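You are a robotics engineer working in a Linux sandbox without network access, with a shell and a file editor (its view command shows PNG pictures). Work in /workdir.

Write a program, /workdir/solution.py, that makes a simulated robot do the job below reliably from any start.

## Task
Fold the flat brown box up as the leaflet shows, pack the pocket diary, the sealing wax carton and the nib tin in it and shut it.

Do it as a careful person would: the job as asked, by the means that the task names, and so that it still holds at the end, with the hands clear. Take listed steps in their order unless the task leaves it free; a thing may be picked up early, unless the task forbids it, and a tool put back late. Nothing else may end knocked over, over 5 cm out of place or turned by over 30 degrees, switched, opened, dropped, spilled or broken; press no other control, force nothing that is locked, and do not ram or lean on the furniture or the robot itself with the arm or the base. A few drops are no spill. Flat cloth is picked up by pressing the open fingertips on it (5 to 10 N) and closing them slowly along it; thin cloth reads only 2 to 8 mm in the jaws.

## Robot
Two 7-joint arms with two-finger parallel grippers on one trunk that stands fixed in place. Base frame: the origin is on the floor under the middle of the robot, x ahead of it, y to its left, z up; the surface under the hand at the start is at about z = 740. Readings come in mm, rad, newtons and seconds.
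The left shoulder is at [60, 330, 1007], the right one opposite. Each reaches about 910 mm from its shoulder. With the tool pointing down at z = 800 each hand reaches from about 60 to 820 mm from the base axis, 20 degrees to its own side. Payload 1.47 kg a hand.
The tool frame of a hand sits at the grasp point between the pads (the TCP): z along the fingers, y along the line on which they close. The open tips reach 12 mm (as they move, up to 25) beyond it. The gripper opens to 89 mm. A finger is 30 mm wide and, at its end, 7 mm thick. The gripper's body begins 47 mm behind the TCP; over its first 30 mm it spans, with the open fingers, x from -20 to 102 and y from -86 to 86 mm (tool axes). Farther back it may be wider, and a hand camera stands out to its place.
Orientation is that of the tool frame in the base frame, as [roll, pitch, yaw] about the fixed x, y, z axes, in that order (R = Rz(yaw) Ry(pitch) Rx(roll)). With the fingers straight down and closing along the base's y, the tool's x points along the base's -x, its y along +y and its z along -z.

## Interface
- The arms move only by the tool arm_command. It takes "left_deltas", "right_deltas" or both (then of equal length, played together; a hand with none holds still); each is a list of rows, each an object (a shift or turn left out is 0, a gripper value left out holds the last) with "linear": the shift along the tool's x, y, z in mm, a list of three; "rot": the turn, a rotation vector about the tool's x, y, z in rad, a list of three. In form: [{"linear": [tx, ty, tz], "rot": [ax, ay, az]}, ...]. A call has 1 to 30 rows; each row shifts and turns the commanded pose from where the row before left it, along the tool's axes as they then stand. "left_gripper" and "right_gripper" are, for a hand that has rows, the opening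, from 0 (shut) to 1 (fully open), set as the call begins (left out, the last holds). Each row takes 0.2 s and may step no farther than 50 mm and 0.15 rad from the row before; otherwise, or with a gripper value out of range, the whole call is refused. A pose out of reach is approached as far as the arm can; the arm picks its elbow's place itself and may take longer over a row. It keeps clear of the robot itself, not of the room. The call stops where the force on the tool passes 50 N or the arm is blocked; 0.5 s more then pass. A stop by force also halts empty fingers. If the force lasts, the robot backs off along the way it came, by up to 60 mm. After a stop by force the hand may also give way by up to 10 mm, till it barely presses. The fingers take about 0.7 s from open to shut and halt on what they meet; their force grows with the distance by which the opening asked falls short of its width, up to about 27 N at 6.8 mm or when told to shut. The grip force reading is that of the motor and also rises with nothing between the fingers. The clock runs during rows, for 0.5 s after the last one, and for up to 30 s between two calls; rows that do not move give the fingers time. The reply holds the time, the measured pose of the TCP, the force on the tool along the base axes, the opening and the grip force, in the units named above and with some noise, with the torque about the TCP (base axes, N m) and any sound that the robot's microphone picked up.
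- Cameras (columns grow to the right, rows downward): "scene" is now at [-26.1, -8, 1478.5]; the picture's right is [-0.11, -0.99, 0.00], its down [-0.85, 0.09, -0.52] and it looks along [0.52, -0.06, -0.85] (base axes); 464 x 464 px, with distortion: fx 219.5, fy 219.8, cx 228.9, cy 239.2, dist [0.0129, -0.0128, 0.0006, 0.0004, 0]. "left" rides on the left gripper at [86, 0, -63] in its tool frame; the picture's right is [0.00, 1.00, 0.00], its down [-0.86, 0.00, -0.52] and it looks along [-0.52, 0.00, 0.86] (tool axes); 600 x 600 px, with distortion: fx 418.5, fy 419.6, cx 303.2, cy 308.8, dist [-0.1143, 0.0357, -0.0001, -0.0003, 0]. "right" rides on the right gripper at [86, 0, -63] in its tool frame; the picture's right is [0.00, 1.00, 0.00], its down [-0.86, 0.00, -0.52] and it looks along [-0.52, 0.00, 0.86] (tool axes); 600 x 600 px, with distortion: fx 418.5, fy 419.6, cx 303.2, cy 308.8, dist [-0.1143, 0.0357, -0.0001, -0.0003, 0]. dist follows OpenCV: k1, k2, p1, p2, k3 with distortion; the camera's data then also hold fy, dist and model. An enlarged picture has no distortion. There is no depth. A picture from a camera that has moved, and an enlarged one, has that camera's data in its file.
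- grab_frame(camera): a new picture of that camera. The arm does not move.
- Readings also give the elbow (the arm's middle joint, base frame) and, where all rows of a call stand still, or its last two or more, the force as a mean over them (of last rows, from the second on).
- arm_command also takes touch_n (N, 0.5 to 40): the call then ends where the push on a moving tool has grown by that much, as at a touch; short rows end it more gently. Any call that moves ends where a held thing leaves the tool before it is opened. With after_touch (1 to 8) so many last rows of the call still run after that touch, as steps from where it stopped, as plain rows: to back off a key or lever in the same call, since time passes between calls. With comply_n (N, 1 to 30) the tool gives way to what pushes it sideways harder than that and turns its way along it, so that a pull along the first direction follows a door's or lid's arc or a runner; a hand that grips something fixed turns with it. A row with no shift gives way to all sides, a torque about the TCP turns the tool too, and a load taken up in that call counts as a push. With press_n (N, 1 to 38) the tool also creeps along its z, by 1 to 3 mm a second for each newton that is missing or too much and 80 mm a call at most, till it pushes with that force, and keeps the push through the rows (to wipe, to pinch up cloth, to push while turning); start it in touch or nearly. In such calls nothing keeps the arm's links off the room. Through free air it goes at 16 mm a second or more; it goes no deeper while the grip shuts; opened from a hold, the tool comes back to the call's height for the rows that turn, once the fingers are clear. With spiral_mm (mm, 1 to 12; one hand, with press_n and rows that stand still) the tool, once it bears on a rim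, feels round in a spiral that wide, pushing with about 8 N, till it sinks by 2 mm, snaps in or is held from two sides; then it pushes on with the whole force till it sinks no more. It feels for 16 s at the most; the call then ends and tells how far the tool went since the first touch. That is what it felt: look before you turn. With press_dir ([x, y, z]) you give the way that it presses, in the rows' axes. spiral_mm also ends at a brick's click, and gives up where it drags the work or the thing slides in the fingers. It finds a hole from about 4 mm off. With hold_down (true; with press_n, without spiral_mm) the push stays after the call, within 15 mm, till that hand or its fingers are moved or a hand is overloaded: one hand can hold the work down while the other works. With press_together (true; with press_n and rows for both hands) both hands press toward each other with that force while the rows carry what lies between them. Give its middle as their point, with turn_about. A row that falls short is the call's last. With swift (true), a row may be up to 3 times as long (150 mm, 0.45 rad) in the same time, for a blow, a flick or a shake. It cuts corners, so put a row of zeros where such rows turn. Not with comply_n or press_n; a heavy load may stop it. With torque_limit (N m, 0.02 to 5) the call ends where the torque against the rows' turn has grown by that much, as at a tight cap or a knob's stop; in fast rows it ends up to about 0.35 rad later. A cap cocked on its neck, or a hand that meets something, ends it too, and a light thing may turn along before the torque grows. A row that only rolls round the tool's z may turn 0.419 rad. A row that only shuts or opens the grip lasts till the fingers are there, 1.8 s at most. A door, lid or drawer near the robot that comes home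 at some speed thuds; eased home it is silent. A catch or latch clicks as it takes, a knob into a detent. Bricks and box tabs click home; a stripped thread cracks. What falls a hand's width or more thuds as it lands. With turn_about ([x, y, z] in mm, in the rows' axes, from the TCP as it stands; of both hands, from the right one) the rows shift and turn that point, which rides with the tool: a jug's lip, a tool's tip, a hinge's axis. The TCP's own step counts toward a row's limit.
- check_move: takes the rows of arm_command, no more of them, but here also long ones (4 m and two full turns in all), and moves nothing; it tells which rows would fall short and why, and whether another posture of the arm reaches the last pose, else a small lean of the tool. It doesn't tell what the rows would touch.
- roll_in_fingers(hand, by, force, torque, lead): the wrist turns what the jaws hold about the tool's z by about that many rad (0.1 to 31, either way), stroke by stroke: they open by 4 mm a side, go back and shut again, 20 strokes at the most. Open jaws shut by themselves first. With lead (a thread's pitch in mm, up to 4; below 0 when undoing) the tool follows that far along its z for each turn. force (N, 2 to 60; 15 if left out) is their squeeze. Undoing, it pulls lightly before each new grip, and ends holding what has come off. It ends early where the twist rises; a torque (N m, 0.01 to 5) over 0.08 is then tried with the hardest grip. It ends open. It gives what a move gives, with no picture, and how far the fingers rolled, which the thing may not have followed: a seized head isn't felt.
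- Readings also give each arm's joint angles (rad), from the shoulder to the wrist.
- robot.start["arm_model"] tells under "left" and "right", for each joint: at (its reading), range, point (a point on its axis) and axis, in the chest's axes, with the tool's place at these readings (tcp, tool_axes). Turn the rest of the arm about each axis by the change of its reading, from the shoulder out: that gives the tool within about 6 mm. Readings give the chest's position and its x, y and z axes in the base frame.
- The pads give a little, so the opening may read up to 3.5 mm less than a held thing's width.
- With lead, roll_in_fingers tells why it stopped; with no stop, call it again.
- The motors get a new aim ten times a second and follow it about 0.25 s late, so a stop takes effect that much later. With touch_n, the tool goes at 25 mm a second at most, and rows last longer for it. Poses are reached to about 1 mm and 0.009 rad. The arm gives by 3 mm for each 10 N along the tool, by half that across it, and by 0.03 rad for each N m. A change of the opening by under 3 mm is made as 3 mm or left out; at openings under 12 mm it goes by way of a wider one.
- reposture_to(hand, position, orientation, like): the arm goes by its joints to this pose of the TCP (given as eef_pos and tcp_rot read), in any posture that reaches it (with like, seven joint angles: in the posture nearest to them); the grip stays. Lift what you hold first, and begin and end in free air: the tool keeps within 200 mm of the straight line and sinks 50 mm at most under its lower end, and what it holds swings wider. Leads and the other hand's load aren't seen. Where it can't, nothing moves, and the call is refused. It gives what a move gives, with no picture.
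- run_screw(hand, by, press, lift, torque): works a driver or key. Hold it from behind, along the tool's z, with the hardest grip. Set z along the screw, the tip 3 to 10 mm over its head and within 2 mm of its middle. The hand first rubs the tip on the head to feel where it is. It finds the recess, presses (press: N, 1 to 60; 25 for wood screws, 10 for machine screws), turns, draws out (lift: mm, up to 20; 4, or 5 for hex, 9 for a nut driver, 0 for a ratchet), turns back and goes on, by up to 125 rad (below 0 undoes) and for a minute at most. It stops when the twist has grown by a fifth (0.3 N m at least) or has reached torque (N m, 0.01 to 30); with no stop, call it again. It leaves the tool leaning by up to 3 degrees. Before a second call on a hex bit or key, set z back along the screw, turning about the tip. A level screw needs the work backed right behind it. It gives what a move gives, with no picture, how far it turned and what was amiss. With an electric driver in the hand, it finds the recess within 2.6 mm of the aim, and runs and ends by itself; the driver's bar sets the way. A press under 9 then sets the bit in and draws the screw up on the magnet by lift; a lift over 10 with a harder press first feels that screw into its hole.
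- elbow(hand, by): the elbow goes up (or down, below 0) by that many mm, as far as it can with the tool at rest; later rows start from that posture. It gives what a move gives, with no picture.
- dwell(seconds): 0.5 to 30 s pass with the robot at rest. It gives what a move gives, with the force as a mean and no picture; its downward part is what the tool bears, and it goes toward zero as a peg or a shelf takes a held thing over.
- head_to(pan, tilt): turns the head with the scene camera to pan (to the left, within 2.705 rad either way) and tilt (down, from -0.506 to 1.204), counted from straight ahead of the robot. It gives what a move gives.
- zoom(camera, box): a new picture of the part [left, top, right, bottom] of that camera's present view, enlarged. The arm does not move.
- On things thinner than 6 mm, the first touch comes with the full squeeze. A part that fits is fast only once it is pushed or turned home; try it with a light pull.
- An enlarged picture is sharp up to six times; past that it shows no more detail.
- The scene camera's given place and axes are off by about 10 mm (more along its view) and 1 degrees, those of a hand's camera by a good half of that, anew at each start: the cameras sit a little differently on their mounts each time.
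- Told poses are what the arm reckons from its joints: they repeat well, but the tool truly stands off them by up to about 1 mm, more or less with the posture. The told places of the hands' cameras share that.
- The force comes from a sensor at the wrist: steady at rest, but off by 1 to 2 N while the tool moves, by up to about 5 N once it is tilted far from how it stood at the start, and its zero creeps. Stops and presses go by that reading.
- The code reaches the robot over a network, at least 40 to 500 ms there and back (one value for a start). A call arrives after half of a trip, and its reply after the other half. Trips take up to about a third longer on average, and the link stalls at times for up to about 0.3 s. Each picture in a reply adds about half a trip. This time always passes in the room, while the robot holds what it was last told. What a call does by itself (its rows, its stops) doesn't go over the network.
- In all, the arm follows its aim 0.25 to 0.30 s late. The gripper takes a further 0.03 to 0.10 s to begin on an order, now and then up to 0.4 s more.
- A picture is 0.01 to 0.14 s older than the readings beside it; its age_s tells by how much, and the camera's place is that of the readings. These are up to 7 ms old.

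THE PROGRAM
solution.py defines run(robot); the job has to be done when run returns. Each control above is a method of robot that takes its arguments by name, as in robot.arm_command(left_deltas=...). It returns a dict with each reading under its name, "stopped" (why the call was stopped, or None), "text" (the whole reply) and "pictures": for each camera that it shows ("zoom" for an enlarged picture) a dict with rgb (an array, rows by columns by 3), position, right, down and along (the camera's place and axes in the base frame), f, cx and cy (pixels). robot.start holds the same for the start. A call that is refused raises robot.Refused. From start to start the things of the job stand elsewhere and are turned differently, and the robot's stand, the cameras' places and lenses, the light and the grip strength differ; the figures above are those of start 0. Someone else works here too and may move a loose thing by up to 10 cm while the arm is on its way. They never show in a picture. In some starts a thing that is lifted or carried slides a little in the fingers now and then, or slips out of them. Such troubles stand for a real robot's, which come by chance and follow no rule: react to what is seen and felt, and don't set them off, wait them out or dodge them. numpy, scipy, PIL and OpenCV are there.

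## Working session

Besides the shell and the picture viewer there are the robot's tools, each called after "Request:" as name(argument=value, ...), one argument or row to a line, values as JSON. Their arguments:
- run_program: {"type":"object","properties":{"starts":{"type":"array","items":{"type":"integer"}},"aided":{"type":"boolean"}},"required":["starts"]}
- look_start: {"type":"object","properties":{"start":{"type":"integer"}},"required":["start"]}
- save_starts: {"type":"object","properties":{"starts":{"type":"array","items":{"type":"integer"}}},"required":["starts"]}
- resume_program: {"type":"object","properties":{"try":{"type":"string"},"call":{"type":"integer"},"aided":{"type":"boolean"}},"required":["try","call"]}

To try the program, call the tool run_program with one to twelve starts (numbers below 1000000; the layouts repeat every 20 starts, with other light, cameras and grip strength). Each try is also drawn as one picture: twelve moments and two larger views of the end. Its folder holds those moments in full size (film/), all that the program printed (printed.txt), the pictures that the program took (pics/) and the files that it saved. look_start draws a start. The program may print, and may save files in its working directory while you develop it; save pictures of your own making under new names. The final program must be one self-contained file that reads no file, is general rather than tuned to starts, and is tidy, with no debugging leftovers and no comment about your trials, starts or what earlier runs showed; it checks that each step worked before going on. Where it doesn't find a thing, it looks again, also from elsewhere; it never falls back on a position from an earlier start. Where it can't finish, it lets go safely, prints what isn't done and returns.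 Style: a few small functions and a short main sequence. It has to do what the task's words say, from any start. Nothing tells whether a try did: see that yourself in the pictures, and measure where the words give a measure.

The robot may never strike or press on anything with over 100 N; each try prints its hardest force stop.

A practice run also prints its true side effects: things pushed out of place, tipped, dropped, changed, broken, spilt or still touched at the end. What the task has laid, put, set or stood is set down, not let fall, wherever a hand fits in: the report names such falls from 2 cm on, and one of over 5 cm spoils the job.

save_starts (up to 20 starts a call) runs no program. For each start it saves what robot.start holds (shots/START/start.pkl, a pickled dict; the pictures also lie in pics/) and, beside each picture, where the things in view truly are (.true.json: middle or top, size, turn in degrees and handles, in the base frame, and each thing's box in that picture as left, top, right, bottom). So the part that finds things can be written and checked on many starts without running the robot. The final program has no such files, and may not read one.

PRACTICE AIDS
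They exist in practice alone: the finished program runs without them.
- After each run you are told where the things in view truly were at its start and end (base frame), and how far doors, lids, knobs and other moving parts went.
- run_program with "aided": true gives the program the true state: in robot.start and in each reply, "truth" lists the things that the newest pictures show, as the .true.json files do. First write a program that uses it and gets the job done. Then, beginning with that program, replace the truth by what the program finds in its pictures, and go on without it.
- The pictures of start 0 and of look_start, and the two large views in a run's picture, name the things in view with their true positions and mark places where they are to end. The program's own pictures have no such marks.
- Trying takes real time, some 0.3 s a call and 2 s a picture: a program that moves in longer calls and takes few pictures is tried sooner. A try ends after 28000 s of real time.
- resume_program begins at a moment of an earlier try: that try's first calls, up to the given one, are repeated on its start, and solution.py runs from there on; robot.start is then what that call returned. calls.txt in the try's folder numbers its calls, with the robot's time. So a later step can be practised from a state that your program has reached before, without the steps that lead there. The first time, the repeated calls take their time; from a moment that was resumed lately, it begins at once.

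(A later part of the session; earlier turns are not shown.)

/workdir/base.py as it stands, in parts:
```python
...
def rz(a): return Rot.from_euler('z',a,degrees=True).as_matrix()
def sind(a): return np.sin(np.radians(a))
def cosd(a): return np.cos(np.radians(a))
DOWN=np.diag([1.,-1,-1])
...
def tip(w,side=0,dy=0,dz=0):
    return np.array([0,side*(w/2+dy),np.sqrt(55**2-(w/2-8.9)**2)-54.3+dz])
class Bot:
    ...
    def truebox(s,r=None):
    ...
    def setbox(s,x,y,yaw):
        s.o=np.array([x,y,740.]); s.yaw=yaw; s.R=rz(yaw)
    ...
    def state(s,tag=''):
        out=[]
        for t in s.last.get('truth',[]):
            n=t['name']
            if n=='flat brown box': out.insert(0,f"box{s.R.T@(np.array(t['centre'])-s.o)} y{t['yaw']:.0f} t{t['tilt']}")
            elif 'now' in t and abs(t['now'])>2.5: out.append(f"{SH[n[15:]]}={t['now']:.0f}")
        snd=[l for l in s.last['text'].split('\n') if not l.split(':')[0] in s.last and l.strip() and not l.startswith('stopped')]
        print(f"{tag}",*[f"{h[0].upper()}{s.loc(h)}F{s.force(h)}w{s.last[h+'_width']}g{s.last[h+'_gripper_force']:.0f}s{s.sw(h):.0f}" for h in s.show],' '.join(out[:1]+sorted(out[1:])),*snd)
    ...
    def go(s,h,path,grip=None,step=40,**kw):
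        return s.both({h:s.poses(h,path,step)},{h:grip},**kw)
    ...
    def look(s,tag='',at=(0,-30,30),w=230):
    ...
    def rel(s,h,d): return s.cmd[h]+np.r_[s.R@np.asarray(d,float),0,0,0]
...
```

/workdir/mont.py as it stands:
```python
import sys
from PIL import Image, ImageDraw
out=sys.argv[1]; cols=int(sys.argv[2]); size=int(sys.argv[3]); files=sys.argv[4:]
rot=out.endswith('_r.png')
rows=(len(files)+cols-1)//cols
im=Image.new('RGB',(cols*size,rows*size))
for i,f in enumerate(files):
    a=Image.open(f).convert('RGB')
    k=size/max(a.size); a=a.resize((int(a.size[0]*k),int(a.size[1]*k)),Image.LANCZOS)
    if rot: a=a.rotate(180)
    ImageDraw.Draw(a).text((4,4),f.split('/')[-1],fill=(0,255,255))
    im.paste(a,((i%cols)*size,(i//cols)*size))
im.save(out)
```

View /workdir/runs/023_start0/film/10_247s.png

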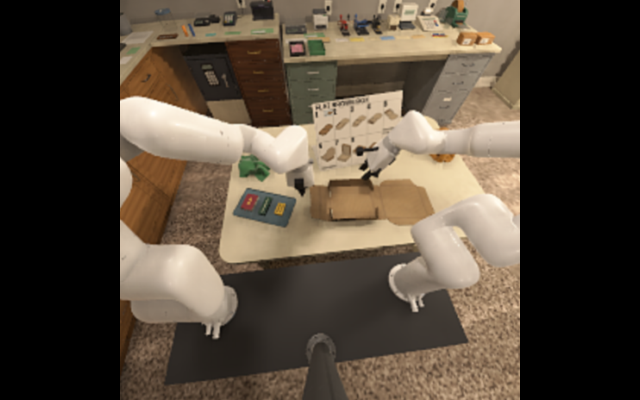

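View /workdir/pics/grip.png

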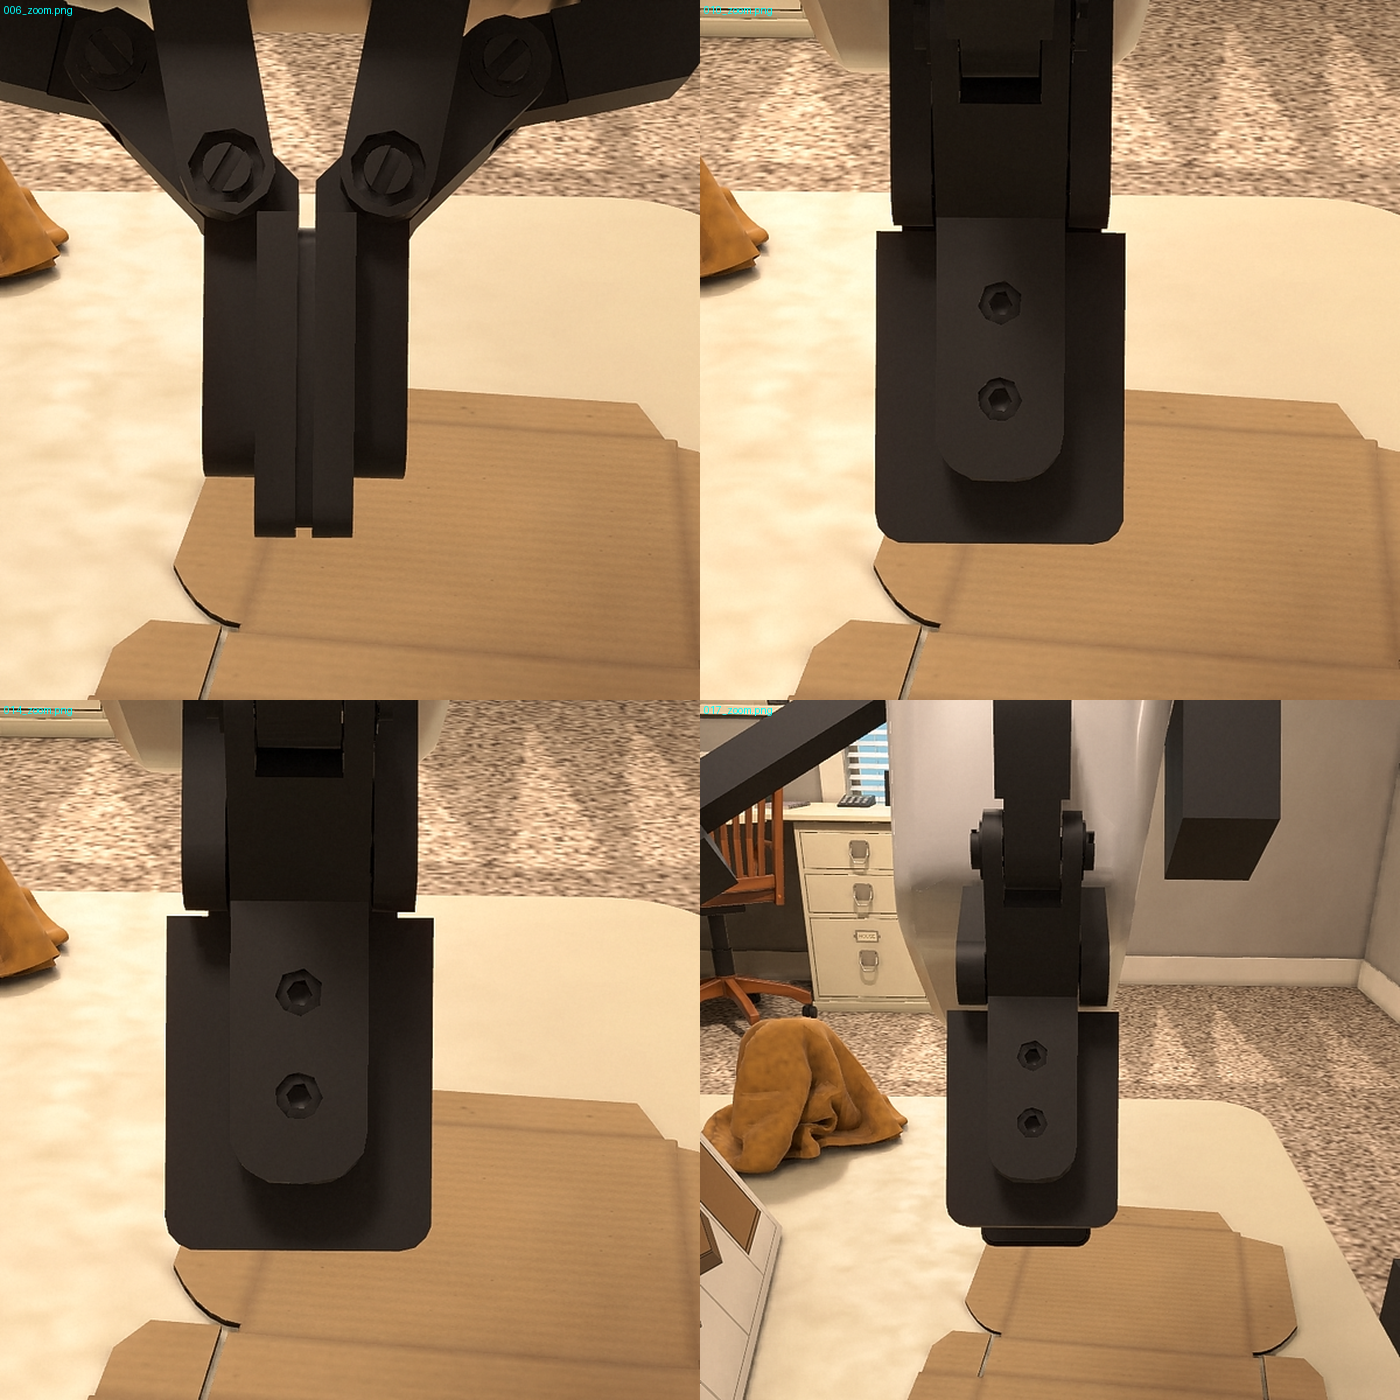

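```bash
cd /workdir && cut -c1-230 runs/022_start0/printed.txt | sed -n 14,40p; grep -n -E "zoom|dwell" runs/022_start0/calls.txt | cut -d: -f2 | tr '\n' ';'; echo; head -12 runs/023_start0/calls.txt | tail -3; grep -E "zoom|dwell|repos" runs/023_start0/calls.txt | tail -12 | tr '\n' ';'
```

```text
SHORT left [-10.8   1.7  -8.8   0.1  -0.2   0. ] [0.449, 0.78, 0.866, 1.702, -0.778, 0.988, -0.075] every row is in reach
down L[-90.9 -19.7  45. ]F[-0.1  0.1 -0.2]w60.0g0s35 R[106.7 -19.5   2.5]F[-1.3 -2.9 19.7]w0.0g21s34 box[ 5.   0.6 20. ] y173 t12 B=3 Sf=12 Sn=24
free L[-115.1  -20.1   45.4]F[-0.1  0.1 -0.2]w60.0g0s34 R[106.7 -19.5   2.5]F[-1.2 -2.8 19.5]w0.0g21s34 box[ 5.   0.6 20. ] y173 t12 B=3 Sf=12 Sn=24
end L[-125.1  -19.9   75.3]F[ 0.1  0.  -0.2]w60.0g0s33 R[102.1 -21.6  67.4]F[ 0.  -0.3 -0.4]w0.0g22s29 box[ 1.1 -0.9  1. ] y174 t0 Sf=15 Sn=24
hold L[-123.1  -20.2   70.5]F[-0.2  0.1  0.2]w45.2g0s33 R[ 45.5 -19.7   3.1]F[-5.5 -4.5 21.7]w0.0g21s37 box[0. 0. 1.] y174 t0 Sf=15 Sn=24
(28, 9) L[-102.1  -21.     9.1]F[-8.6  1.3  2.3]w46.8g5s36 R[ 48.2 -18.8   2.9]F[-0.7 -4.2 21. ]w0.0g21s37 box[2.  0.2 1. ] y175 t0 Sf=15 Sn=30
(10, 22) L[-84.8 -22.   23.9]F[-8.8  1.3  4.3]w46.8g5s36 R[ 49.8 -18.6   3.2]F[ 1.  -3.  22.1]w0.0g21s37 box[4.  0.4 1. ] y175 t0 Sf=15 Sn=61
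(-12, 24) L[-61.5 -22.2  25. ]F[-7.  -0.3  2.7]w46.4g4s36 R[ 49.9 -18.5   3.2]F[ 1.1 -3.  22.2]w0.0g21s37 box[4.  0.4 1. ] y175 t0 Sf=15 Sn=98
(-26, 19) L[-47.2 -21.7  19.3]F[-7.4 -0.2  2.3]w46.4g4s37 R[ 50.  -18.5   3.2]F[ 1.9 -2.8 22. ]w0.0g21s37 box[4.  0.4 1. ] y175 t0 Sf=15 Sn=134
end L[-92.2 -20.5  79.9]F[-0.   0.1 -0.1]w45.2g0s33 R[ 44.  -20.1  63.2]F[ 0.2 -0.7 -0.7]w0.0g22s33 box[4.  0.4 1. ] y175 t0 Sf=15 Sn=77
hold L[-44.4 -22.8   3.7]F[-4.3  8.4 22.6]w0.0g21s30 R[123.8 -19.6  70.7]F[ 0.1 -0.3 -0.4]w44.8g0s31 box[ 0.2 -2.   1. ] y175 t0 Sf=15 Sn=77
(28, 9) L[-45.  -24.1   3.6]F[-3.7  5.3 21.8]w0.0g22s30 R[103.8 -19.8  14.2]F[11.5 -0.3  3. ]w47.2g6s31 box[ 0.3 -3.   1. ] y175 t0 Sf=32 Sn=77
(10, 22) L[-45.5 -24.2   3.7]F[-3.9  4.9 21.5]w0.0g22s30 R[ 82.8 -20.1  25.7]F[ 7.  -0.4  3.3]w46.0g4s30 box[-0.6 -4.1  1. ] y175 t0 Sf=69 Sn=77
(-12, 24) L[-45.7 -24.4   3.7]F[-3.7  4.3 21. ]w0.0g22s30 R[ 60.  -19.7  25.6]F[ 7.5 -0.1 -1.1]w46.0g3s28 box[-0.6 -4.1  1. ] y175 t0 Sf=109 Sn=77
(-26, 19) L[-45.8 -24.5   3.7]F[-3.9  4.6 21.2]w0.0g22s30 R[ 47.3 -19.7  22.1]F[ 7.7 -0.6  1.5]w46.4g4s27 box[-0.6 -4.1  1. ] y175 t0 Sf=135 Sn=77
end L[-45.4 -20.2  59.8]F[ 0.6  0.1 -0.1]w0.0g22s27 R[ 93.4 -19.   79.8]F[-0.1 -0.4 -0.2]w44.8g0s28 box[-0.7 -3.1  1. ] y175 t0 Sf=77 Sn=77
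hold L[-132.3  118.6   79.9]F[ 0.1  0.2 -0.1]w0.0g22s9 R[  0.8 -54.5   1. ]F[-3.7 -0.3  9.6]w50.4g2s-9 box[0. 0. 1.] y175 t0 Sf=77 Sn=77
a10 L[-89.4 129.8   9.2]F[-1.   0.6 -0.2]w0.0g22s16 R[  1.4 -54.4   0.7]F[-4.2 -0.6 14.9]w51.2g3s-9 box[1.  0.1 1. ] y175 t0 Efn=31 Sf=77 Sn=89
a60 L[-63.1 111.2   8.8]F[-0.3  1.  -0.1]w0.0g22s18 R[  1.4 -54.5   0.7]F[-3.6 -0.5 14.6]w51.2g3s-9 box[1.  0.1 1. ] y175 t0 Efn=86 Sf=77 Sn=88
a113 L[-61.3  78.8   9.5]F[0.7 1.1 0.3]w0.0g22s20 R[  1.5 -54.5   0.7]F[-3.4 -0.5 14.4]w51.2g3s-9 box[1.  0.1 1. ] y175 t0 Efn=147 Sf=77 Sn=75
back L[-74.5 123.6  79.9]F[ 0.1  0.1 -0.5]w0.0g22s13 R[  1.7 -54.5   0.6]F[-4.4 -0.5 15.8]w51.2g4s-9 box[1.  0.1 1. ] y175 t0 Efn=82 Sf=77 Sn=75
a10 L[ 88.5 130.3   9.2]F[ 0.9  0.7 -0.1]w0.0g22s23 R[  1.9 -54.5   0.7]F[-2.1 -0.7 13.8]w51.2g3s-9 box[1.  0.1 1. ] y175 t0 Eff=36 Efn=82 Sf=89 Sn=75
a60 L[ 62.6 112.4   9.8]F[0.1 0.8 0.5]w0.0g22s23 R[  2.  -54.5   0.7]F[-2.3 -0.6 13.9]w51.2g3s-9 box[1.  0.1 1. ] y175 t0 Eff=84 Efn=82 Sf=87 Sn=75
a113 L[61.  79.5  9.1]F[-0.2  1.2 -0.2]w0.0g21s24 R[  2.  -54.5   0.7]F[-2.2 -0.6 14. ]w51.2g3s-9 box[1.  0.1 1. ] y175 t0 Eff=140 Efn=82 Sf=77 Sn=75
back L[ 73.1 124.4  79.9]F[ 0.3 -0.2 -0.7]w0.0g22s22 R[  2.3 -54.5   0.9]F[-2.2 -0.6 13.9]w51.2g3s-9 box[2.  0.2 1. ] y175 t0 Eff=78 Efn=82 Sf=76 Sn=75
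STOP stopped in row 2 (right hand): the held thing left the tool; the commanded pose is now the measured one
end L[ 73.6 124.   80.4]F[ 0.1  0.  -0.1]w0.0g22s22 R[  0.3 -54.6  64.8]F[ 0.3 -0.2  0. ]w49.6g0s14 box[1.  0.1 1. ] y175 t0 Eff=78 Efn=82 Sf=76 Sn=75
7 18.3 s zoom;13 34.4 s dwell;19 45.1 s zoom;24 52.6 s zoom;30 68.8 s dwell;37 79.2 s zoom;43 88.2 s zoom;49 101.3 s dwell;52 105.9 s zoom;58 115.0 s zoom;64 128.6 s dwell;67 133.1 s zoom;73 143.8 s zoom;78 154.2 s dwell;80 157.0 s zoom;85 168.3 s dwell;87 170.9 s zoom;89 172.7 s zoom;94 180.8 s zoom;99 191.6 s dwell;101 194.9 s zoom;106 207.6 s dwell;108 210.2 s zoom;110 212.1 s zoom;
10 23.4 s arm_command
11 24.5 s arm_command
12 28.5 s arm_command
108 210.2 s zoom;110 212.1 s zoom;111 214.6 s reposture_to;117 222.4 s zoom;121 233.9 s dwell;122 234.3 s zoom;129 245.7 s zoom;131 250.8 s reposture_to;137 259.8 s zoom;148 275.8 s zoom;152 280.6 s zoom;157 286.1 s zoom;
```

```bash
cd /workdir && cat > body.py <<'E'
def run(robot):
    b=Bot(robot); b.look0=1
    b.setbox(409,-195,-7); b.last=dict(b.last); b.look('s'); b.truebox(); b.look('s'); h='left'
    for d in ((4,0,-4),(3,0,-4),(2,0,-3)):
        b.go(h,[b.rel(h,d)],step=2,nocheck=1); b.look('more')
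    for i in range(2):
        b.last=b.r.dwell(seconds=15); b.look('dwell')
    b.go(h,[b.rel(h,(-20,0,18)),b.rel(h,(-60,0,18))],step=8,nocheck=1); b.look('free')
    for i in range(2):
        b.last=b.r.dwell(seconds=30); b.look('rest')
E
./mk
```

```text
(no output)
```

Request:
resume_program(
  try="022_start0",
  call=48,
  aided=true,
)

```text
start 0: the program ran to its end; ended at 204 s after 19 calls; force stops 0; side effects: flat box is still touched; picture: runs/024_start0/film.png
truly, at the start (base frame, mm): flat brown box middle [409.0, -195.0, 741.0], turned 173.0 degrees; pocket diary middle [463.0, 251.0, 752.0], turned -21.0 degrees; flat brown box inside top [409.0, -197.0, 743.0], turned 173.0 degrees; sealing wax carton middle [436.0, 181.0, 752.0], turned -21.0 degrees; nib tin middle [411.0, 117.0, 752.0], turned -21.0 degrees; order tray middle [437.0, 184.0, 745.0], turned -21.0 degrees; green cloth middle [673.0, 250.0, 761.0], its own corners [[708.0, 166.0, 763.0], [581.0, 206.0, 743.0], [641.0, 226.0, 783.0], [766.0, 237.0, 741.0]], 30% lying open; flat brown box left side middle [522.0, -210.0, 741.0], turned to 0.0 degrees (shut 90.0, open 0.0); flat brown box front wall middle [424.0, -78.0, 741.0], turned to -0.0 degrees (shut 90.0, open 0.0); flat brown box right side middle [297.0, -181.0, 741.0], turned to 0.0 degrees (shut 90.0, open 0.0); flat brown box back wall middle [394.0, -313.0, 741.0], turned to -0.0 degrees (shut 90.0, open 0.0); flat brown box wall top middle [428.0, -53.0, 741.0], turned to 0.0 degrees (shut 90.0, open 0.0); flat brown box left front ear middle [537.0, -90.0, 741.0], turned to -0.0 degrees (shut 90.0, open 0.0); flat brown box inner wall middle [431.0, -29.0, 741.0], turned to 0.0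 degrees (shut 90.0, open 0.0); flat brown box left back ear middle [506.0, -326.0, 741.0], turned to 0.0 degrees (shut 90.0, open 0.0); flat brown box right front ear middle [313.0, -62.0, 741.0], turned to -0.0 degrees (shut 90.0, open 0.0)
truly, at the end (base frame, mm): flat brown box middle [415.0, -196.0, 741.0], turned 175.0 degrees; pocket diary middle [463.0, 251.0, 752.0], turned -21.0 degrees; flat brown box inside top [415.0, -197.0, 743.0], turned 175.0 degrees; sealing wax carton middle [436.0, 181.0, 752.0], turned -21.0 degrees; nib tin middle [411.0, 117.0, 752.0], turned -21.0 degrees; flat brown box right side middle [325.0, -188.0, 763.0], turned to 91.9 degrees (shut 90.0, open 0.0); flat brown box left side middle [527.0, -205.0, 747.0], turned to 14.8 degrees (shut 90.0, open 0.0); flat brown box right back ear middle [303.0, -301.0, 763.0], turned to -31.2 degrees (shut 90.0, open 0.0); flat brown box back wall middle [406.0, -314.0, 742.0], turned to 0.8 degrees (shut 90.0, open 0.0); flat brown box right front ear middle [320.0, -71.0, 763.0], turned to -31.1 degrees (shut 90.0, open 0.0); flat brown box front wall middle [425.0, -78.0, 742.0], turned to 0.3 degrees (shut 90.0, open 0.0); flat brown box left front ear middle [537.0, -85.0, 747.0], turned to 0.0 degrees (shut 90.0, open 0.0); flat brown box wall top middle [427.0, -53.0, 742.0], turned to -0.0 degrees (shut 90.0, open 0.0); flat brown box inner wall middle [429.0, -29.0, 742.0], turned to -0.0 degrees (shut 90.0, open 0.0); flat brown box lid middle [397.0, -426.0, 742.0], turned to -1.0 degrees (shut 90.0, open 0.0); flat brown box right lid wing middle [293.0, -421.0, 742.0], turned to 1.4 degrees (shut 90.0, open 0.0)
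truly, parts that move: flat brown box left side turns from 90 (shut) to 0 (open) degrees: 0 at the start, 0 to 38.5 on the way, 14.8 at the end; flat brown box front wall turns from 90 (shut) to 0 (open) degrees: -0 at the start, -0 to 2.5 on the way, 0.3 at the end; flat brown box right side turns from 90 (shut) to 0 (open) degrees: 0 at the start, 0 to 153.7 on the way, 91.9 at the end; flat brown box back wall turns from 90 (shut) to 0 (open) degrees: -0 at the start, -0 to 15.4 on the way, 0.8 at the end; flat brown box wall top turns from 90 (shut) to 0 (open) degrees: 0 at the start, 0 to 0 on the way, -0 at the end; flat brown box left front ear turns from 90 (shut) to 0 (open) degrees: -0 at the start, -0 to -0 on the way, 0 at the end; flat brown box inner wall turns from 90 (shut) to 0 (open) degrees: 0 at the start, 0 to 0 on the way, -0 at the end; flat brown box left back ear turns from 90 (shut) to 0 (open) degrees: 0 at the start, 0 to 0.7 on the way, 0.6 at the end
s L[-45.7 -23.6  19.2]F[-7.4 -0.3  2.3]w46.4g4s37 R[ 51.6 -18.4   3.2]F[ 2.  -2.8 22. ]w0.0g21s37 box[ 5.1 -0.4  1. ] y175 t0 Sf=15 Sn=134
s L[-51.6 -21.5  19.2]F[-7.4 -0.1  2.3]w46.4g4s37 R[ 45.9 -19.6   3.2]F[ 1.9 -2.8 22. ]w0.0g21s37 box[0. 0. 1.] y175 t0 Sf=15 Sn=134
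more L[-49.8 -21.5  18. ]F[-10.8   3.1   6.9]w47.2g6s37 R[ 46.1 -19.6   3.2]F[ 2.4 -2.8 21.5]w0.0g21s37 box[0. 0. 1.] y175 t0 Ebn=-6 Efn=-6 Sf=15 Sn=138
more L[-47.9 -21.8  16.1]F[-12.5   5.9  11.9]w48.0g8s37 R[ 46.3 -19.6   3.2]F[ 2.9 -2.9 21.1]w0.0g21s37 box[1.  0.1 1. ] y175 t0 Ebn=-20 Efn=-20 Sf=15 Sn=143
more L[-46.5 -21.8  15. ]F[-14.4   8.   15.5]w48.4g9s37 R[ 46.4 -19.7   3.1]F[ 3.4 -2.8 20.8]w0.0g21s37 box[1.  0.1 1. ] y175 t0 Ebn=-28 Efn=-28 Sf=15 Sn=147
dwell L[-44.  -22.8  12.9]F[-10.3   2.5   9.5]w47.6g6s37 R[ 47.5 -19.7   2.8]F[ 3.8 -3.1 22.9]w0.0g21s37 box[ 2.1 -0.8  1. ] y175 t0 Ebn=-55 Efn=-55 Sf=15 Sn=153
dwell L[-43.5 -23.2  12.8]F[-9.4  1.5  8.9]w47.2g6s37 R[ 48.  -19.3   3. ]F[ 4.8 -2.8 22.4]w0.0g21s37 box[ 2.1 -0.8  1. ] y176 t0 Ebn=-56 Efn=-56 Sf=15 Sn=154
free L[-96.9 -20.   25.3]F[0.2 0.4 0. ]w44.8g0s35 R[ 48.  -19.2   3. ]F[ 4.3 -2.6 22.9]w0.0g21s37 box[ 2.1 -0.8  1. ] y176 t0 Ebn=-31 Efn=-31 Sf=15 Sn=92
rest L[-96.8 -19.9  25. ]F[ 0.2  0.4 -0.2]w44.8g0s35 R[ 47.2 -19.1   3. ]F[ 2.9 -2.1 23.4]w0.0g21s37 box[2.  0.2 1. ] y175 t0 Ebn=-31 Efn=-31 Sf=15 Sn=92
rest L[-96.8 -19.9  25. ]F[ 0.3  0.4 -0.3]w44.8g0s35 R[ 46.7 -18.8   2.9]F[ 2.2 -1.7 23.7]w0.0g21s37 box[1.  0.1 1. ] y175 t0 Ebn=-31 Efn=-31 Sf=15 Sn=92
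```

```bash
cd /workdir && cat > body.py <<'E'
def roll(b,X=10):
    W=b.W; h,k='left','right'
    sd=-int(np.sign((rz(360)@DOWN)[1,1]))
    P=lambda y,z,w:W((X,y,z),360,(0,0),tip(w,sd))
    w=62
    b.go(h,[P(215,80,w)],grip=w/88.8)
    b.go(h,[P(212,3,w)])
    for a in (30,45,60,75,90):
        b.go(h,[P(96.5+96*cosd(a)+13,max(3,96*sind(a)-24),w)],step=8); b.state(f'a{a}')
    for y,z in ((98,73),(86,69),(76,62),(67,54),(58,44),(56,36),(58,28)):
        b.go(h,[P(y,z,w)],step=5); b.state(f'{y},{z}')
    b.look('mid')
    for y,z,w in ((60,24,50),(62,21,39),(67,17,31),(74,13,24),(81,11,17),(88,10,9)):
        b.go(h,[P(y,z,w)]*2,step=5,grip=w/88.8); b.state(f'{y},{z}')
    b.go(h,[b.cmd[h]]*3,grip=0); b.look('pinch')
    b.go(h,[b.cmd[h]]*3,grip=30/88.8); b.look('open')
def run(robot):
    b=Bot(robot); b.setbox(415,-196,-5); b.look('s'); b.truebox(); b.look('s')
    roll(b)
E
./mk
```

```text
(no output)
```

Request:
resume_program(
  try="023_start0",
  call=126,
  aided=true,
)

```text
start 0: the program ran to its end; ended at 286 s after 29 calls; force stops 0; side effects: flat box front is still touched; flat box left side is still touched; flat box inner is still touched; picture: runs/025_start0/film.png
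truly, at the start (base frame, mm): flat brown box middle [409.0, -195.0, 741.0], turned 173.0 degrees; pocket diary middle [463.0, 251.0, 752.0], turned -21.0 degrees; flat brown box inside top [409.0, -197.0, 743.0], turned 173.0 degrees; sealing wax carton middle [436.0, 181.0, 752.0], turned -21.0 degrees; nib tin middle [411.0, 117.0, 752.0], turned -21.0 degrees; order tray middle [437.0, 184.0, 745.0], turned -21.0 degrees; green cloth middle [673.0, 250.0, 761.0], its own corners [[708.0, 166.0, 763.0], [581.0, 206.0, 743.0], [641.0, 226.0, 783.0], [766.0, 237.0, 741.0]], 30% lying open; flat brown box left side middle [522.0, -210.0, 741.0], turned to 0.0 degrees (shut 90.0, open 0.0); flat brown box front wall middle [424.0, -78.0, 741.0], turned to -0.0 degrees (shut 90.0, open 0.0); flat brown box right side middle [297.0, -181.0, 741.0], turned to 0.0 degrees (shut 90.0, open 0.0); flat brown box back wall middle [394.0, -313.0, 741.0], turned to -0.0 degrees (shut 90.0, open 0.0); flat brown box wall top middle [428.0, -53.0, 741.0], turned to 0.0 degrees (shut 90.0, open 0.0); flat brown box left front ear middle [537.0, -90.0, 741.0], turned to -0.0 degrees (shut 90.0, open 0.0); flat brown box inner wall middle [431.0, -29.0, 741.0], turned to 0.0 degrees (shut 90.0, open 0.0); flat brown box left back ear middle [506.0, -326.0, 741.0], turned to 0.0 degrees (shut 90.0, open 0.0); flat brown box right front ear middle [313.0, -62.0, 741.0], turned to -0.0 degrees (shut 90.0, open 0.0)
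truly, at the end (base frame, mm): flat brown box middle [417.0, -203.0, 742.0], turned 175.0 degrees; pocket diary middle [463.0, 251.0, 752.0], turned -21.0 degrees; flat brown box inside top [417.0, -204.0, 743.0], turned 175.0 degrees; sealing wax carton middle [436.0, 181.0, 752.0], turned -21.0 degrees; nib tin middle [412.0, 116.0, 752.0], turned -21.0 degrees; flat brown box wall top middle [425.0, -108.0, 786.0], turned to 72.8 degrees (shut 90.0, open 0.0); flat brown box front wall middle [425.0, -105.0, 763.0], turned to 87.3 degrees (shut 90.0, open 0.0); flat brown box inner wall middle [423.0, -131.0, 791.0], turned to 9.2 degrees (shut 90.0, open 0.0); flat brown box left side middle [509.0, -210.0, 763.0], turned to 89.9 degrees (shut 90.0, open 0.0); flat brown box left front ear middle [489.0, -115.0, 763.0], turned to 89.4 degrees (shut 90.0, open 0.0); flat brown box left back ear middle [477.0, -305.0, 763.0], turned to 79.8 degrees (shut 90.0, open 0.0); flat brown box right front ear middle [357.0, -110.0, 766.0], turned to 101.8 degrees (shut 90.0, open 0.0); flat brown box back wall middle [408.0, -320.0, 742.0], turned to 1.0 degrees (shut 90.0, open 0.0); flat brown box right side middle [324.0, -195.0, 763.0], turned to 83.5 degrees (shut 90.0, open 0.0); flat brown box right back ear middle [340.0, -293.0, 766.0], turned to 81.9 degrees (shut 90.0, open 0.0); flat brown box left lid wing middle [502.0, -444.0, 742.0], turned to 1.4 degrees (shut 90.0, open 0.0)
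truly, parts that move: flat brown box left side turns from 90 (shut) to 0 (open) degrees: 0 at the start, 0 to 90.1 on the way, 89.9 at the end; flat brown box front wall turns from 90 (shut) to 0 (open) degrees: -0 at the start, -0 to 90.7 on the way, 87.3 at the end; flat brown box right side turns from 90 (shut) to 0 (open) degrees: 0 at the start, 0 to 83.5 on the way, 83.5 at the end; flat brown box back wall turns from 90 (shut) to 0 (open) degrees: -0 at the start, -0 to 1 on the way, 1 at the end; flat brown box wall top turns from 90 (shut) to 0 (open) degrees: 0 at the start, 0 to 72.8 on the way, 72.8 at the end; flat brown box left front ear turns from 90 (shut) to 0 (open) degrees: -0 at the start, -0 to 90.5 on the way, 89.4 at the end; flat brown box inner wall turns from 90 (shut) to 0 (open) degrees: 0 at the start, 0 to 13.8 on the way, 9.2 at the end; flat brown box left back ear turns from 90 (shut) to 0 (open) degrees: 0 at the start, 0 to 79.8 on the way, 79.8 at the end
0.  -1.8 -1.9]w3.2g24s47 box[ 0.1 -1.   2. ] y176 t0 Ebf=80 Ebn=82 Eff=90 Efn=94 F=91 I=13 Sf=90 Sn=75 T=18
67,54 L[10.7 98.2 52.8]F[-1.2  2.5  3.4]w64.4g0s20 R[ 91.7 -34.8  22.6]F[ 0.1 -2.1 -1.7]w3.2g24s47 box[ 0.1 -1.   2. ] y176 t0 Ebf=80 Ebn=82 Eff=90 Efn=96 F=91 I=14 Sf=90 Sn=75 T=27
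58,44 L[10.6 88.6 42.7]F[-0.4  2.   3.5]w64.8g0s21 R[ 91.7 -34.7  22.6]F[ 0.2 -2.  -1.8]w3.2g24s47 box[ 0.1 -1.   2. ] y176 t0 Ebf=80 Ebn=82 Eff=90 Efn=99 F=91 I=14 Sf=90 Sn=76 T=37
56,36 L[10.5 85.7 35.6]F[0.2 0.2 4.4]w65.6g1s21 R[ 91.6 -34.7  22.6]F[ 0.1 -1.6 -1.5]w3.2g24s47 box[ 0.1 -1.   2. ] y176 t0 Ebf=80 Ebn=82 Eff=90 Efn=101 F=91 I=13 Sf=90 Sn=76 T=43
58,28 L[10.4 86.5 28.1]F[ 0.3 -0.1  4.8]w66.0g2s21 R[ 91.6 -34.6  22.6]F[ 0.1 -1.4 -1.5]w3.2g24s47 box[ 0.1 -1.   2. ] y176 t0 Ebf=80 Ebn=82 Eff=90 Efn=102 F=91 I=12 Sf=90 Sn=77 T=49
mid L[10.4 86.5 28.1]F[ 0.3 -0.1  4.8]w66.0g2s21 R[ 91.6 -34.6  22.6]F[ 0.1 -1.4 -1.5]w3.2g24s47 box[ 0.1 -1.   2. ] y176 t0 Ebf=80 Ebn=82 Eff=90 Efn=102 F=91 I=12 Sf=90 Sn=77 T=49
60,24 L[10.6 83.3 26.2]F[-0.6  0.2  5. ]w54.0g2s22 R[ 91.6 -34.5  22.6]F[ 0.2 -1.  -1.5]w3.2g24s47 box[ 0.1 -1.   2. ] y176 t0 Ebf=80 Ebn=82 Eff=90 Efn=103 F=91 I=12 Sf=90 Sn=78 T=53
62,21 L[10.8 82.2 24.3]F[-1.   4.4  6.4]w42.8g3s23 R[ 91.7 -35.1  22.6]F[-0.5 -2.5 -1.3]w2.8g24s47 box[ 0.1 -1.   2. ] y175 t0 Ebf=80 Ebn=82 Eff=90 Efn=104 F=91 I=11 Sf=90 Sn=79 T=56
67,17 L[11.4 83.9 23.6]F[-3.   6.4 11.2]w36.4g12s23 R[ 92.5 -35.6  22.7]F[ 0.4 -3.7 -1.2]w3.2g24s47 box[ 1.2 -1.9  2. ] y176 t0 Ebf=80 Ebn=82 Eff=90 Efn=103 F=91 I=11 Sf=90 Sn=79 T=56
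74,13 L[11.7 84.3 23.2]F[-2.9  3.1 15.5]w36.8g13s23 R[ 92.5 -35.7  22.9]F[ 0.6 -3.5 -1.1]w3.2g24s47 box[ 1.2 -1.9  2. ] y176 t0 Ebf=80 Ebn=82 Eff=90 Efn=103 F=90 I=11 Sf=90 Sn=79 T=57
81,11 L[11.9 85.3 22.4]F[-1.6  0.3 14.9]w36.8g12s23 R[ 92.5 -35.7  22.9]F[ 0.5 -3.3 -1. ]w3.2g24s47 box[ 1.2 -1.9  2. ] y176 t0 Ebf=80 Ebn=82 Eff=90 Efn=101 F=88 I=11 Sf=90 Sn=80 T=60
88,10 L[12.  88.6 21.3]F[-1.4 -0.2 14.2]w36.8g13s23 R[ 92.5 -35.6  22.9]F[ 0.7 -3.2 -1.1]w3.2g23s47 box[ 1.2 -1.9  2. ] y176 t0 Ebf=80 Ebn=82 Eff=89 Efn=97 F=84 I=12 Sf=90 Sn=80 T=64
pinch L[12.  89.2 19.8]F[-0.1 -0.8 12. ]w33.6g16s23 R[ 92.4 -35.2  22.8]F[ 0.6 -2.7 -1.2]w3.2g24s47 box[ 1.2 -1.9  2. ] y176 t0 Ebf=80 Ebn=82 Eff=89 Efn=101 F=86 I=10 Sf=90 Sn=82 T=69
(left the tool) 3
open L[12.2 88.4 16.1]F[-0.1 -1.2  9.9]w35.2g5s23 R[ 91.8 -34.4  22.6]F[ 0.1 -0.6 -1.5]w2.8g24s47 box[ 0.1 -1.   2. ] y175 t0 Ebf=80 Ebn=82 Eff=89 Efn=102 F=87 I=9 Sf=90 Sn=84 T=72
```

```bash
cd /workdir && cut -c1-200 runs/025_start0/printed.txt | sed -n 2,11p; ls runs/025_start0/pics/*.png | tail -4; python3 mont.py pics/m.png 3 464 $(ls runs/025_start0/pics/*zoom.png | tail -3)
```

```text
s L[ -0.4 110.   65. ]F[-0.2  0.1 -0.3]w0.0g22s20 R[ 91.8 -34.3  23.3]F[-0.2  0.2 -0.1]w3.2g24s47 box[0. 0. 2.] y175 t0 Ebf=80 Ebn=82 Eff=80 Efn=82 F=18 Sf=89 Sn=75
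a30 L[  9.6 225.2  20.3]F[-0.6  2.4 -0.2]w61.6g0s16 R[ 92.1 -35.   22.8]F[-0.  -1.8 -0.3]w3.2g24s47 box[ 0.1 -1.   2. ] y175 t0 Ebf=80 Ebn=82 Eff=80 Efn=82 F=21 Sf=89
a45 L[  9.5 209.1  40.9]F[-0.8  2.7  0.2]w62.0g0s15 R[ 92.2 -34.9  22.8]F[ 0.5 -2.5 -0.7]w2.8g24s47 box[ 0.1 -1.   2. ] y175 t0 Ebf=80 Ebn=82 Eff=85 Efn=82 F=34 I=3 Sf=90 T=3
a60 L[ 10.1 189.4  55.7]F[-0.9  2.7  0.3]w62.4g0s16 R[ 92.3 -35.1  22.7]F[ 0.6 -3.  -0.8]w2.8g24s47 box[ 1.2 -1.9  2. ] y175 t0 Ebf=80 Ebn=82 Eff=86 Efn=82 F=46 I=5 Sf=90 Sn=75 T=6
a75 L[ 10.3 166.6  65.6]F[-1.   2.6  1.3]w63.2g0s17 R[ 92.3 -35.1  22.7]F[ 0.8 -2.9 -1. ]w2.8g24s47 box[ 1.2 -1.9  2. ] y175 t0 Ebf=80 Ebn=82 Eff=88 Efn=82 F=58 I=6 Sf=90 Sn=75 T=7
a90 L[ 10.4 140.2  69.6]F[-1.3  2.3  2.5]w64.0g0s18 R[ 92.2 -35.   22.7]F[ 0.9 -3.  -0.9]w2.8g24s47 box[ 1.2 -1.9  2. ] y175 t0 Ebf=80 Ebn=82 Eff=88 Efn=84 F=73 I=6 Sf=90 Sn=75 T=8
98,73 L[ 10.5 128.4  71. ]F[-1.1  2.1  2.6]w64.0g0s18 R[ 92.2 -34.9  22.7]F[ 0.7 -2.6 -0.9]w3.2g24s47 box[ 0.1 -1.   2. ] y175 t0 Ebf=80 Ebn=82 Eff=89 Efn=87 F=81 I=6 Sf=90 Sn=75 T=8
86,69 L[ 10.1 117.4  66.3]F[-1.   2.1  2.1]w63.2g0s19 R[ 91.7 -34.7  22.6]F[ 0.4 -2.  -1.2]w3.2g24s47 box[ 0.1 -1.   2. ] y176 t0 Ebf=80 Ebn=82 Eff=90 Efn=92 F=91 I=9 Sf=90 Sn=75 T=10
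76,62 L[ 10.6 107.2  59.9]F[0.4 2.1 2.7]w63.6g0s20 R[ 91.7 -34.8  22.6]F[-0.  -1.8 -1.9]w3.2g24s47 box[ 0.1 -1.   2. ] y176 t0 Ebf=80 Ebn=82 Eff=90 Efn=94 F=91 I=13 Sf=90 Sn=75 T=18
67,54 L[10.7 98.2 52.8]F[-1.2  2.5  3.4]w64.4g0s20 R[ 91.7 -34.8  22.6]F[ 0.1 -2.1 -1.7]w3.2g24s47 box[ 0.1 -1.   2. ] y176 t0 Ebf=80 Ebn=82 Eff=90 Efn=96 F=91 I=14 Sf=90 Sn=75 T=27
runs/025_start0/pics/163_zoom.png
runs/025_start0/pics/179_zoom.png
runs/025_start0/pics/188_zoom.png
runs/025_start0/pics/192_zoom.png
```

View /workdir/pics/m.png

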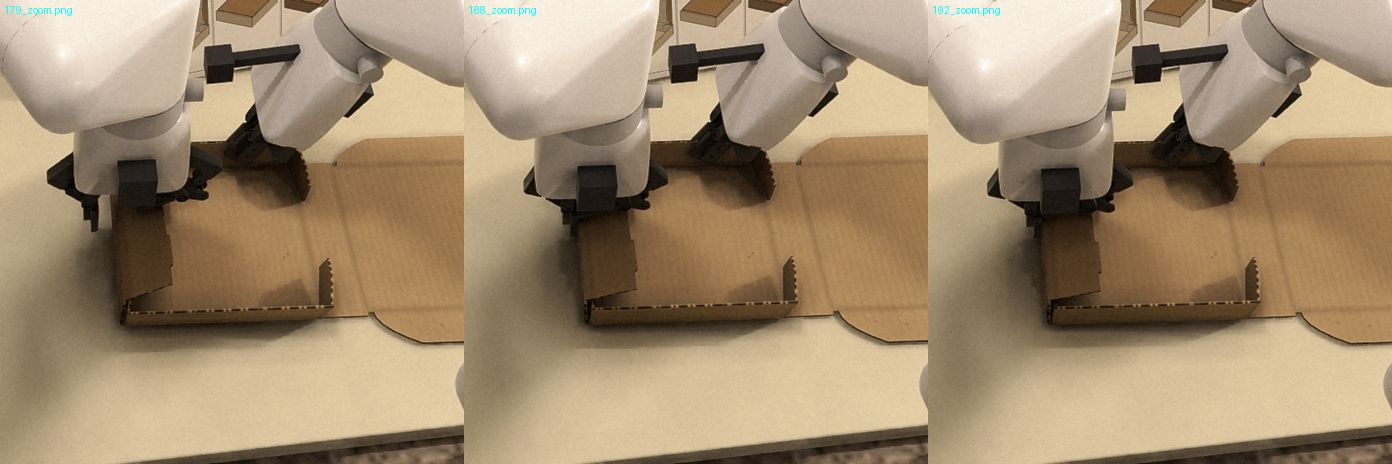

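```bash
cd /workdir && cat > body.py <<'E'
def roll(b,X=0):
    W=b.W; h,k='left','right'
    sd=-int(np.sign((rz(360)@DOWN)[1,1]))
    P=lambda y,z,w=0,l=0:W((X,y,z),360,(0,l),tip(w,sd))
    b.go(h,[P(215,80)],grip=0)
    b.go(h,[P(212,3)])
    b.go(h,[P(96.5+96*cosd(a)+13,max(3,96*sind(a)-24)) for a in (30,45,60,75,90)],step=10); b.state('up')
    for y,z,l in ((92,70,0),(83,64,0),(74,61,-3),(66,54,-6),(60,45,-10),(59,42,-12)):
        b.go(h,[P(y,z,0,l)],step=5); b.state(f'{y},{z}')
    for w in (14,24,34,44,54):
        b.go(h,[P(59,42,w,-12)],grip=w/88.8); b.state(f'w{w}')
    b.look('mid')
    for y,z,w in ((58,34,54),(60,28,46),(63,23,38),(68,18,31),(74,14,24),(81,12,17),(88,11,12)):
        b.go(h,[P(y,z,w)]*2,step=5,grip=w/88.8); b.state(f'{y},{z}')
    b.go(h,[b.cmd[h]]*3,grip=0); b.look('pinch')
    b.go(h,[b.cmd[h]]*3,grip=30/88.8); b.look('open')
def run(robot):
    b=Bot(robot); b.setbox(415,-196,-5); b.look('s'); b.truebox(); b.look('s')
    roll(b)
E
./mk
```

```text
(no output)
```

Request:
resume_program(
  try="023_start0",
  call=126,
  aided=true,
)

```text
start 0: the program ran to its end; ended at 283 s after 31 calls; force stops 0; side effects: flat box inner is still touched; flat box left side is still touched; picture: runs/026_start0/film.png
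truly, at the start (base frame, mm): flat brown box middle [409.0, -195.0, 741.0], turned 173.0 degrees; pocket diary middle [463.0, 251.0, 752.0], turned -21.0 degrees; flat brown box inside top [409.0, -197.0, 743.0], turned 173.0 degrees; sealing wax carton middle [436.0, 181.0, 752.0], turned -21.0 degrees; nib tin middle [411.0, 117.0, 752.0], turned -21.0 degrees; order tray middle [437.0, 184.0, 745.0], turned -21.0 degrees; green cloth middle [673.0, 250.0, 761.0], its own corners [[708.0, 166.0, 763.0], [581.0, 206.0, 743.0], [641.0, 226.0, 783.0], [766.0, 237.0, 741.0]], 30% lying open; flat brown box left side middle [522.0, -210.0, 741.0], turned to 0.0 degrees (shut 90.0, open 0.0); flat brown box front wall middle [424.0, -78.0, 741.0], turned to -0.0 degrees (shut 90.0, open 0.0); flat brown box right side middle [297.0, -181.0, 741.0], turned to 0.0 degrees (shut 90.0, open 0.0); flat brown box back wall middle [394.0, -313.0, 741.0], turned to -0.0 degrees (shut 90.0, open 0.0); flat brown box wall top middle [428.0, -53.0, 741.0], turned to 0.0 degrees (shut 90.0, open 0.0); flat brown box left front ear middle [537.0, -90.0, 741.0], turned to -0.0 degrees (shut 90.0, open 0.0); flat brown box inner wall middle [431.0, -29.0, 741.0], turned to 0.0 degrees (shut 90.0, open 0.0); flat brown box left back ear middle [506.0, -326.0, 741.0], turned to 0.0 degrees (shut 90.0, open 0.0); flat brown box right front ear middle [313.0, -62.0, 741.0], turned to -0.0 degrees (shut 90.0, open 0.0)
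truly, at the end (base frame, mm): flat brown box middle [417.0, -202.0, 741.0], turned 175.0 degrees; pocket diary middle [463.0, 251.0, 752.0], turned -21.0 degrees; flat brown box inside top [417.0, -204.0, 743.0], turned 175.0 degrees; sealing wax carton middle [436.0, 181.0, 752.0], turned -21.0 degrees; nib tin middle [411.0, 117.0, 752.0], turned -21.0 degrees; flat brown box wall top middle [426.0, -108.0, 784.0], turned to 93.0 degrees (shut 90.0, open 0.0); flat brown box inner wall middle [424.0, -123.0, 767.0], turned to 54.1 degrees (shut 90.0, open 0.0); flat brown box front wall middle [426.0, -105.0, 763.0], turned to 88.0 degrees (shut 90.0, open 0.0); flat brown box left side middle [509.0, -210.0, 763.0], turned to 89.8 degrees (shut 90.0, open 0.0); flat brown box left back ear middle [476.0, -305.0, 763.0], turned to 79.8 degrees (shut 90.0, open 0.0); flat brown box left front ear middle [490.0, -114.0, 763.0], turned to 89.5 degrees (shut 90.0, open 0.0); flat brown box right front ear middle [361.0, -103.0, 763.0], turned to 89.4 degrees (shut 90.0, open 0.0); flat brown box back wall middle [407.0, -320.0, 742.0], turned to 1.1 degrees (shut 90.0, open 0.0); flat brown box right side middle [326.0, -194.0, 763.0], turned to 89.3 degrees (shut 90.0, open 0.0); flat brown box right back ear middle [342.0, -292.0, 763.0], turned to 81.9 degrees (shut 90.0, open 0.0); flat brown box left lid wing middle [500.0, -444.0, 742.0], turned to 1.4 degrees (shut 90.0, open 0.0)
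truly, parts that move: flat brown box left side turns from 90 (shut) to 0 (open) degrees: 0 at the start, 0 to 90 on the way, 89.8 at the end; flat brown box front wall turns from 90 (shut) to 0 (open) degrees: -0 at the start, -0 to 91.5 on the way, 88 at the end; flat brown box right side turns from 90 (shut) to 0 (open) degrees: 0 at the start, 0 to 91.9 on the way, 89.3 at the end; flat brown box back wall turns from 90 (shut) to 0 (open) degrees: -0 at the start, -0 to 1.1 on the way, 1.1 at the end; flat brown box wall top turns from 90 (shut) to 0 (open) degrees: 0 at the start, 0 to 97.8 on the way, 93 at the end; flat brown box left front ear turns from 90 (shut) to 0 (open) degrees: -0 at the start, -0 to 109.2 on the way, 89.5 at the end; flat brown box inner wall turns from 90 (shut) to 0 (open) degrees: 0 at the start, 0 to 63.2 on the way, 54.1 at the end; flat brown box left back ear turns from 90 (shut) to 0 (open) degrees: 0 at the start, 0 to 79.8 on the way, 79.8 at the end
f=90 Efn=108 F=90 I=9 Sf=90 Sn=89 T=84
w34 L[ 0.6 73.4 48.5]F[ 0.2 -0.3  3.3]w34.0g0s21 R[ 91.5 -34.2  22.7]F[-0.9 -0.2 -1.8]w3.2g24s47 box[ 0.1 -1.   2. ] y176 t0 Ebf=80 Ebn=82 Eff=90 Efn=107 F=90 I=9 Sf=90 Sn=89 T=85
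w44 L[ 0.3 79.  48.8]F[ 1.5 -0.9  2.3]w44.0g0s21 R[ 91.4 -34.1  22.7]F[-1.   0.  -1.6]w3.2g24s47 box[ 0.1 -1.   2. ] y176 t0 Ebf=80 Ebn=82 Eff=90 Efn=106 F=89 I=9 Sf=90 Sn=89 T=86
w54 L[ 0.7 84.3 47.8]F[ 0.4 -1.   2.2]w54.4g0s20 R[ 91.5 -34.2  22.7]F[-0.8  0.1 -1.2]w3.2g24s47 box[ 0.1 -1.   2. ] y176 t0 Ebf=80 Ebn=82 Eff=90 Efn=105 F=89 I=9 Sf=90 Sn=90 T=87
mid L[ 0.7 84.3 47.8]F[ 0.4 -1.   2.2]w54.4g0s20 R[ 91.5 -34.2  22.7]F[-0.8  0.1 -1.2]w3.2g24s47 box[ 0.1 -1.   1. ] y176 t0 Ebf=80 Ebn=82 Eff=90 Efn=105 F=89 I=9 Sf=90 Sn=90 T=87
58,34 L[ 1.2 82.7 36.3]F[ 0.8 -0.6  5.5]w54.8g2s22 R[ 91.8 -34.3  22.7]F[-0.4 -0.5 -1.6]w2.8g23s47 box[ 0.1 -1.   1. ] y175 t0 Ebf=80 Ebn=82 Eff=90 Efn=107 F=91 I=10 Sf=90 Sn=92 T=90
60,28 L[ 1.2 77.6 35.3]F[ 0.1 -2.6  9.8]w47.2g3s22 R[ 91.7 -33.9  22.7]F[-0.5  0.7 -1.4]w2.8g24s47 box[0. 0. 1.] y175 t0 Ebf=80 Ebn=82 Eff=90 Efn=106 F=90 I=13 Sf=90 Sn=92 T=89
63,23 L[ 1.1 77.5 35.1]F[-3.1  2.3 17.9]w39.6g8s22 R[ 91.6 -34.   22.7]F[-0.3  0.6 -1.6]w2.8g24s47 box[0. 0. 1.] y175 t0 Ebf=80 Ebn=82 Eff=90 Efn=105 F=90 I=20 Sf=90 Sn=92 T=86
(left the tool) 2
68,18 L[ 0.7 82.6 20.3]F[ 0.5 -0.4  2.9]w30.4g2s22 R[ 91.4 -34.1  22.7]F[-0.5  0.6 -0.6]w2.8g24s47 box[0. 0. 1.] y175 t0 Ebf=80 Ebn=82 Eff=90 Efn=92 F=90 I=41 Sf=90 Sn=90 T=97
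74,14 L[ 1.  85.7 18.3]F[-0.8  2.1  6.7]w22.8g5s22 R[ 91.7 -34.9  22.6]F[-0.  -1.8 -1. ]w2.8g24s47 box[ 0.1 -1.   2. ] y175 t0 Ebf=80 Ebn=82 Eff=90 Efn=90 F=90 I=55 Sf=90 Sn=90 T=98
81,12 L[ 0.8 87.2 17.9]F[-0.  -1.1  6.7]w20.8g13s22 R[ 91.7 -34.5  22.6]F[ 0.4 -1.5 -1.2]w2.8g24s47 box[ 0.1 -1.   2. ] y175 t0 Ebf=80 Ebn=82 Eff=90 Efn=90 F=89 I=60 Sf=90 Sn=90 T=97
88,11 L[ 0.6 89.1 18. ]F[-0.8 -3.   7.3]w20.0g24s22 R[ 90.9 -33.9  22.5]F[-0.6  1.4 -0.6]w2.8g23s47 box[0. 0. 1.] y175 t0 Ebf=80 Ebn=82 Eff=90 Efn=90 F=88 I=62 Sf=90 Sn=90 T=96
pinch L[ 0.6 89.2 18. ]F[-0.6 -2.6  7.9]w20.0g25s22 R[ 91.  -33.9  22.5]F[-1.3  2.4 -0.5]w2.8g24s47 box[0. 0. 2.] y175 t0 Ebf=80 Ebn=82 Eff=90 Efn=90 F=88 I=63 Sf=90 Sn=90 T=95
SHORT left [ 0.6 -5.6  7.4 -0.  -0.2  1.1] [0.374, 0.667, 0.579, 1.794, -0.473, 0.806, 1.098] every row is in reach
open L[ 1.1 88.5 19. ]F[-0.2 -2.1  1.4]w30.8g1s22 R[ 91.5 -34.3  22.5]F[-0.2  1.1 -0.5]w3.2g24s47 box[0. 0. 1.] y175 t0 Ebf=80 Ebn=82 Eff=90 Efn=89 F=88 I=54 Sf=90 Sn=89 T=93
```

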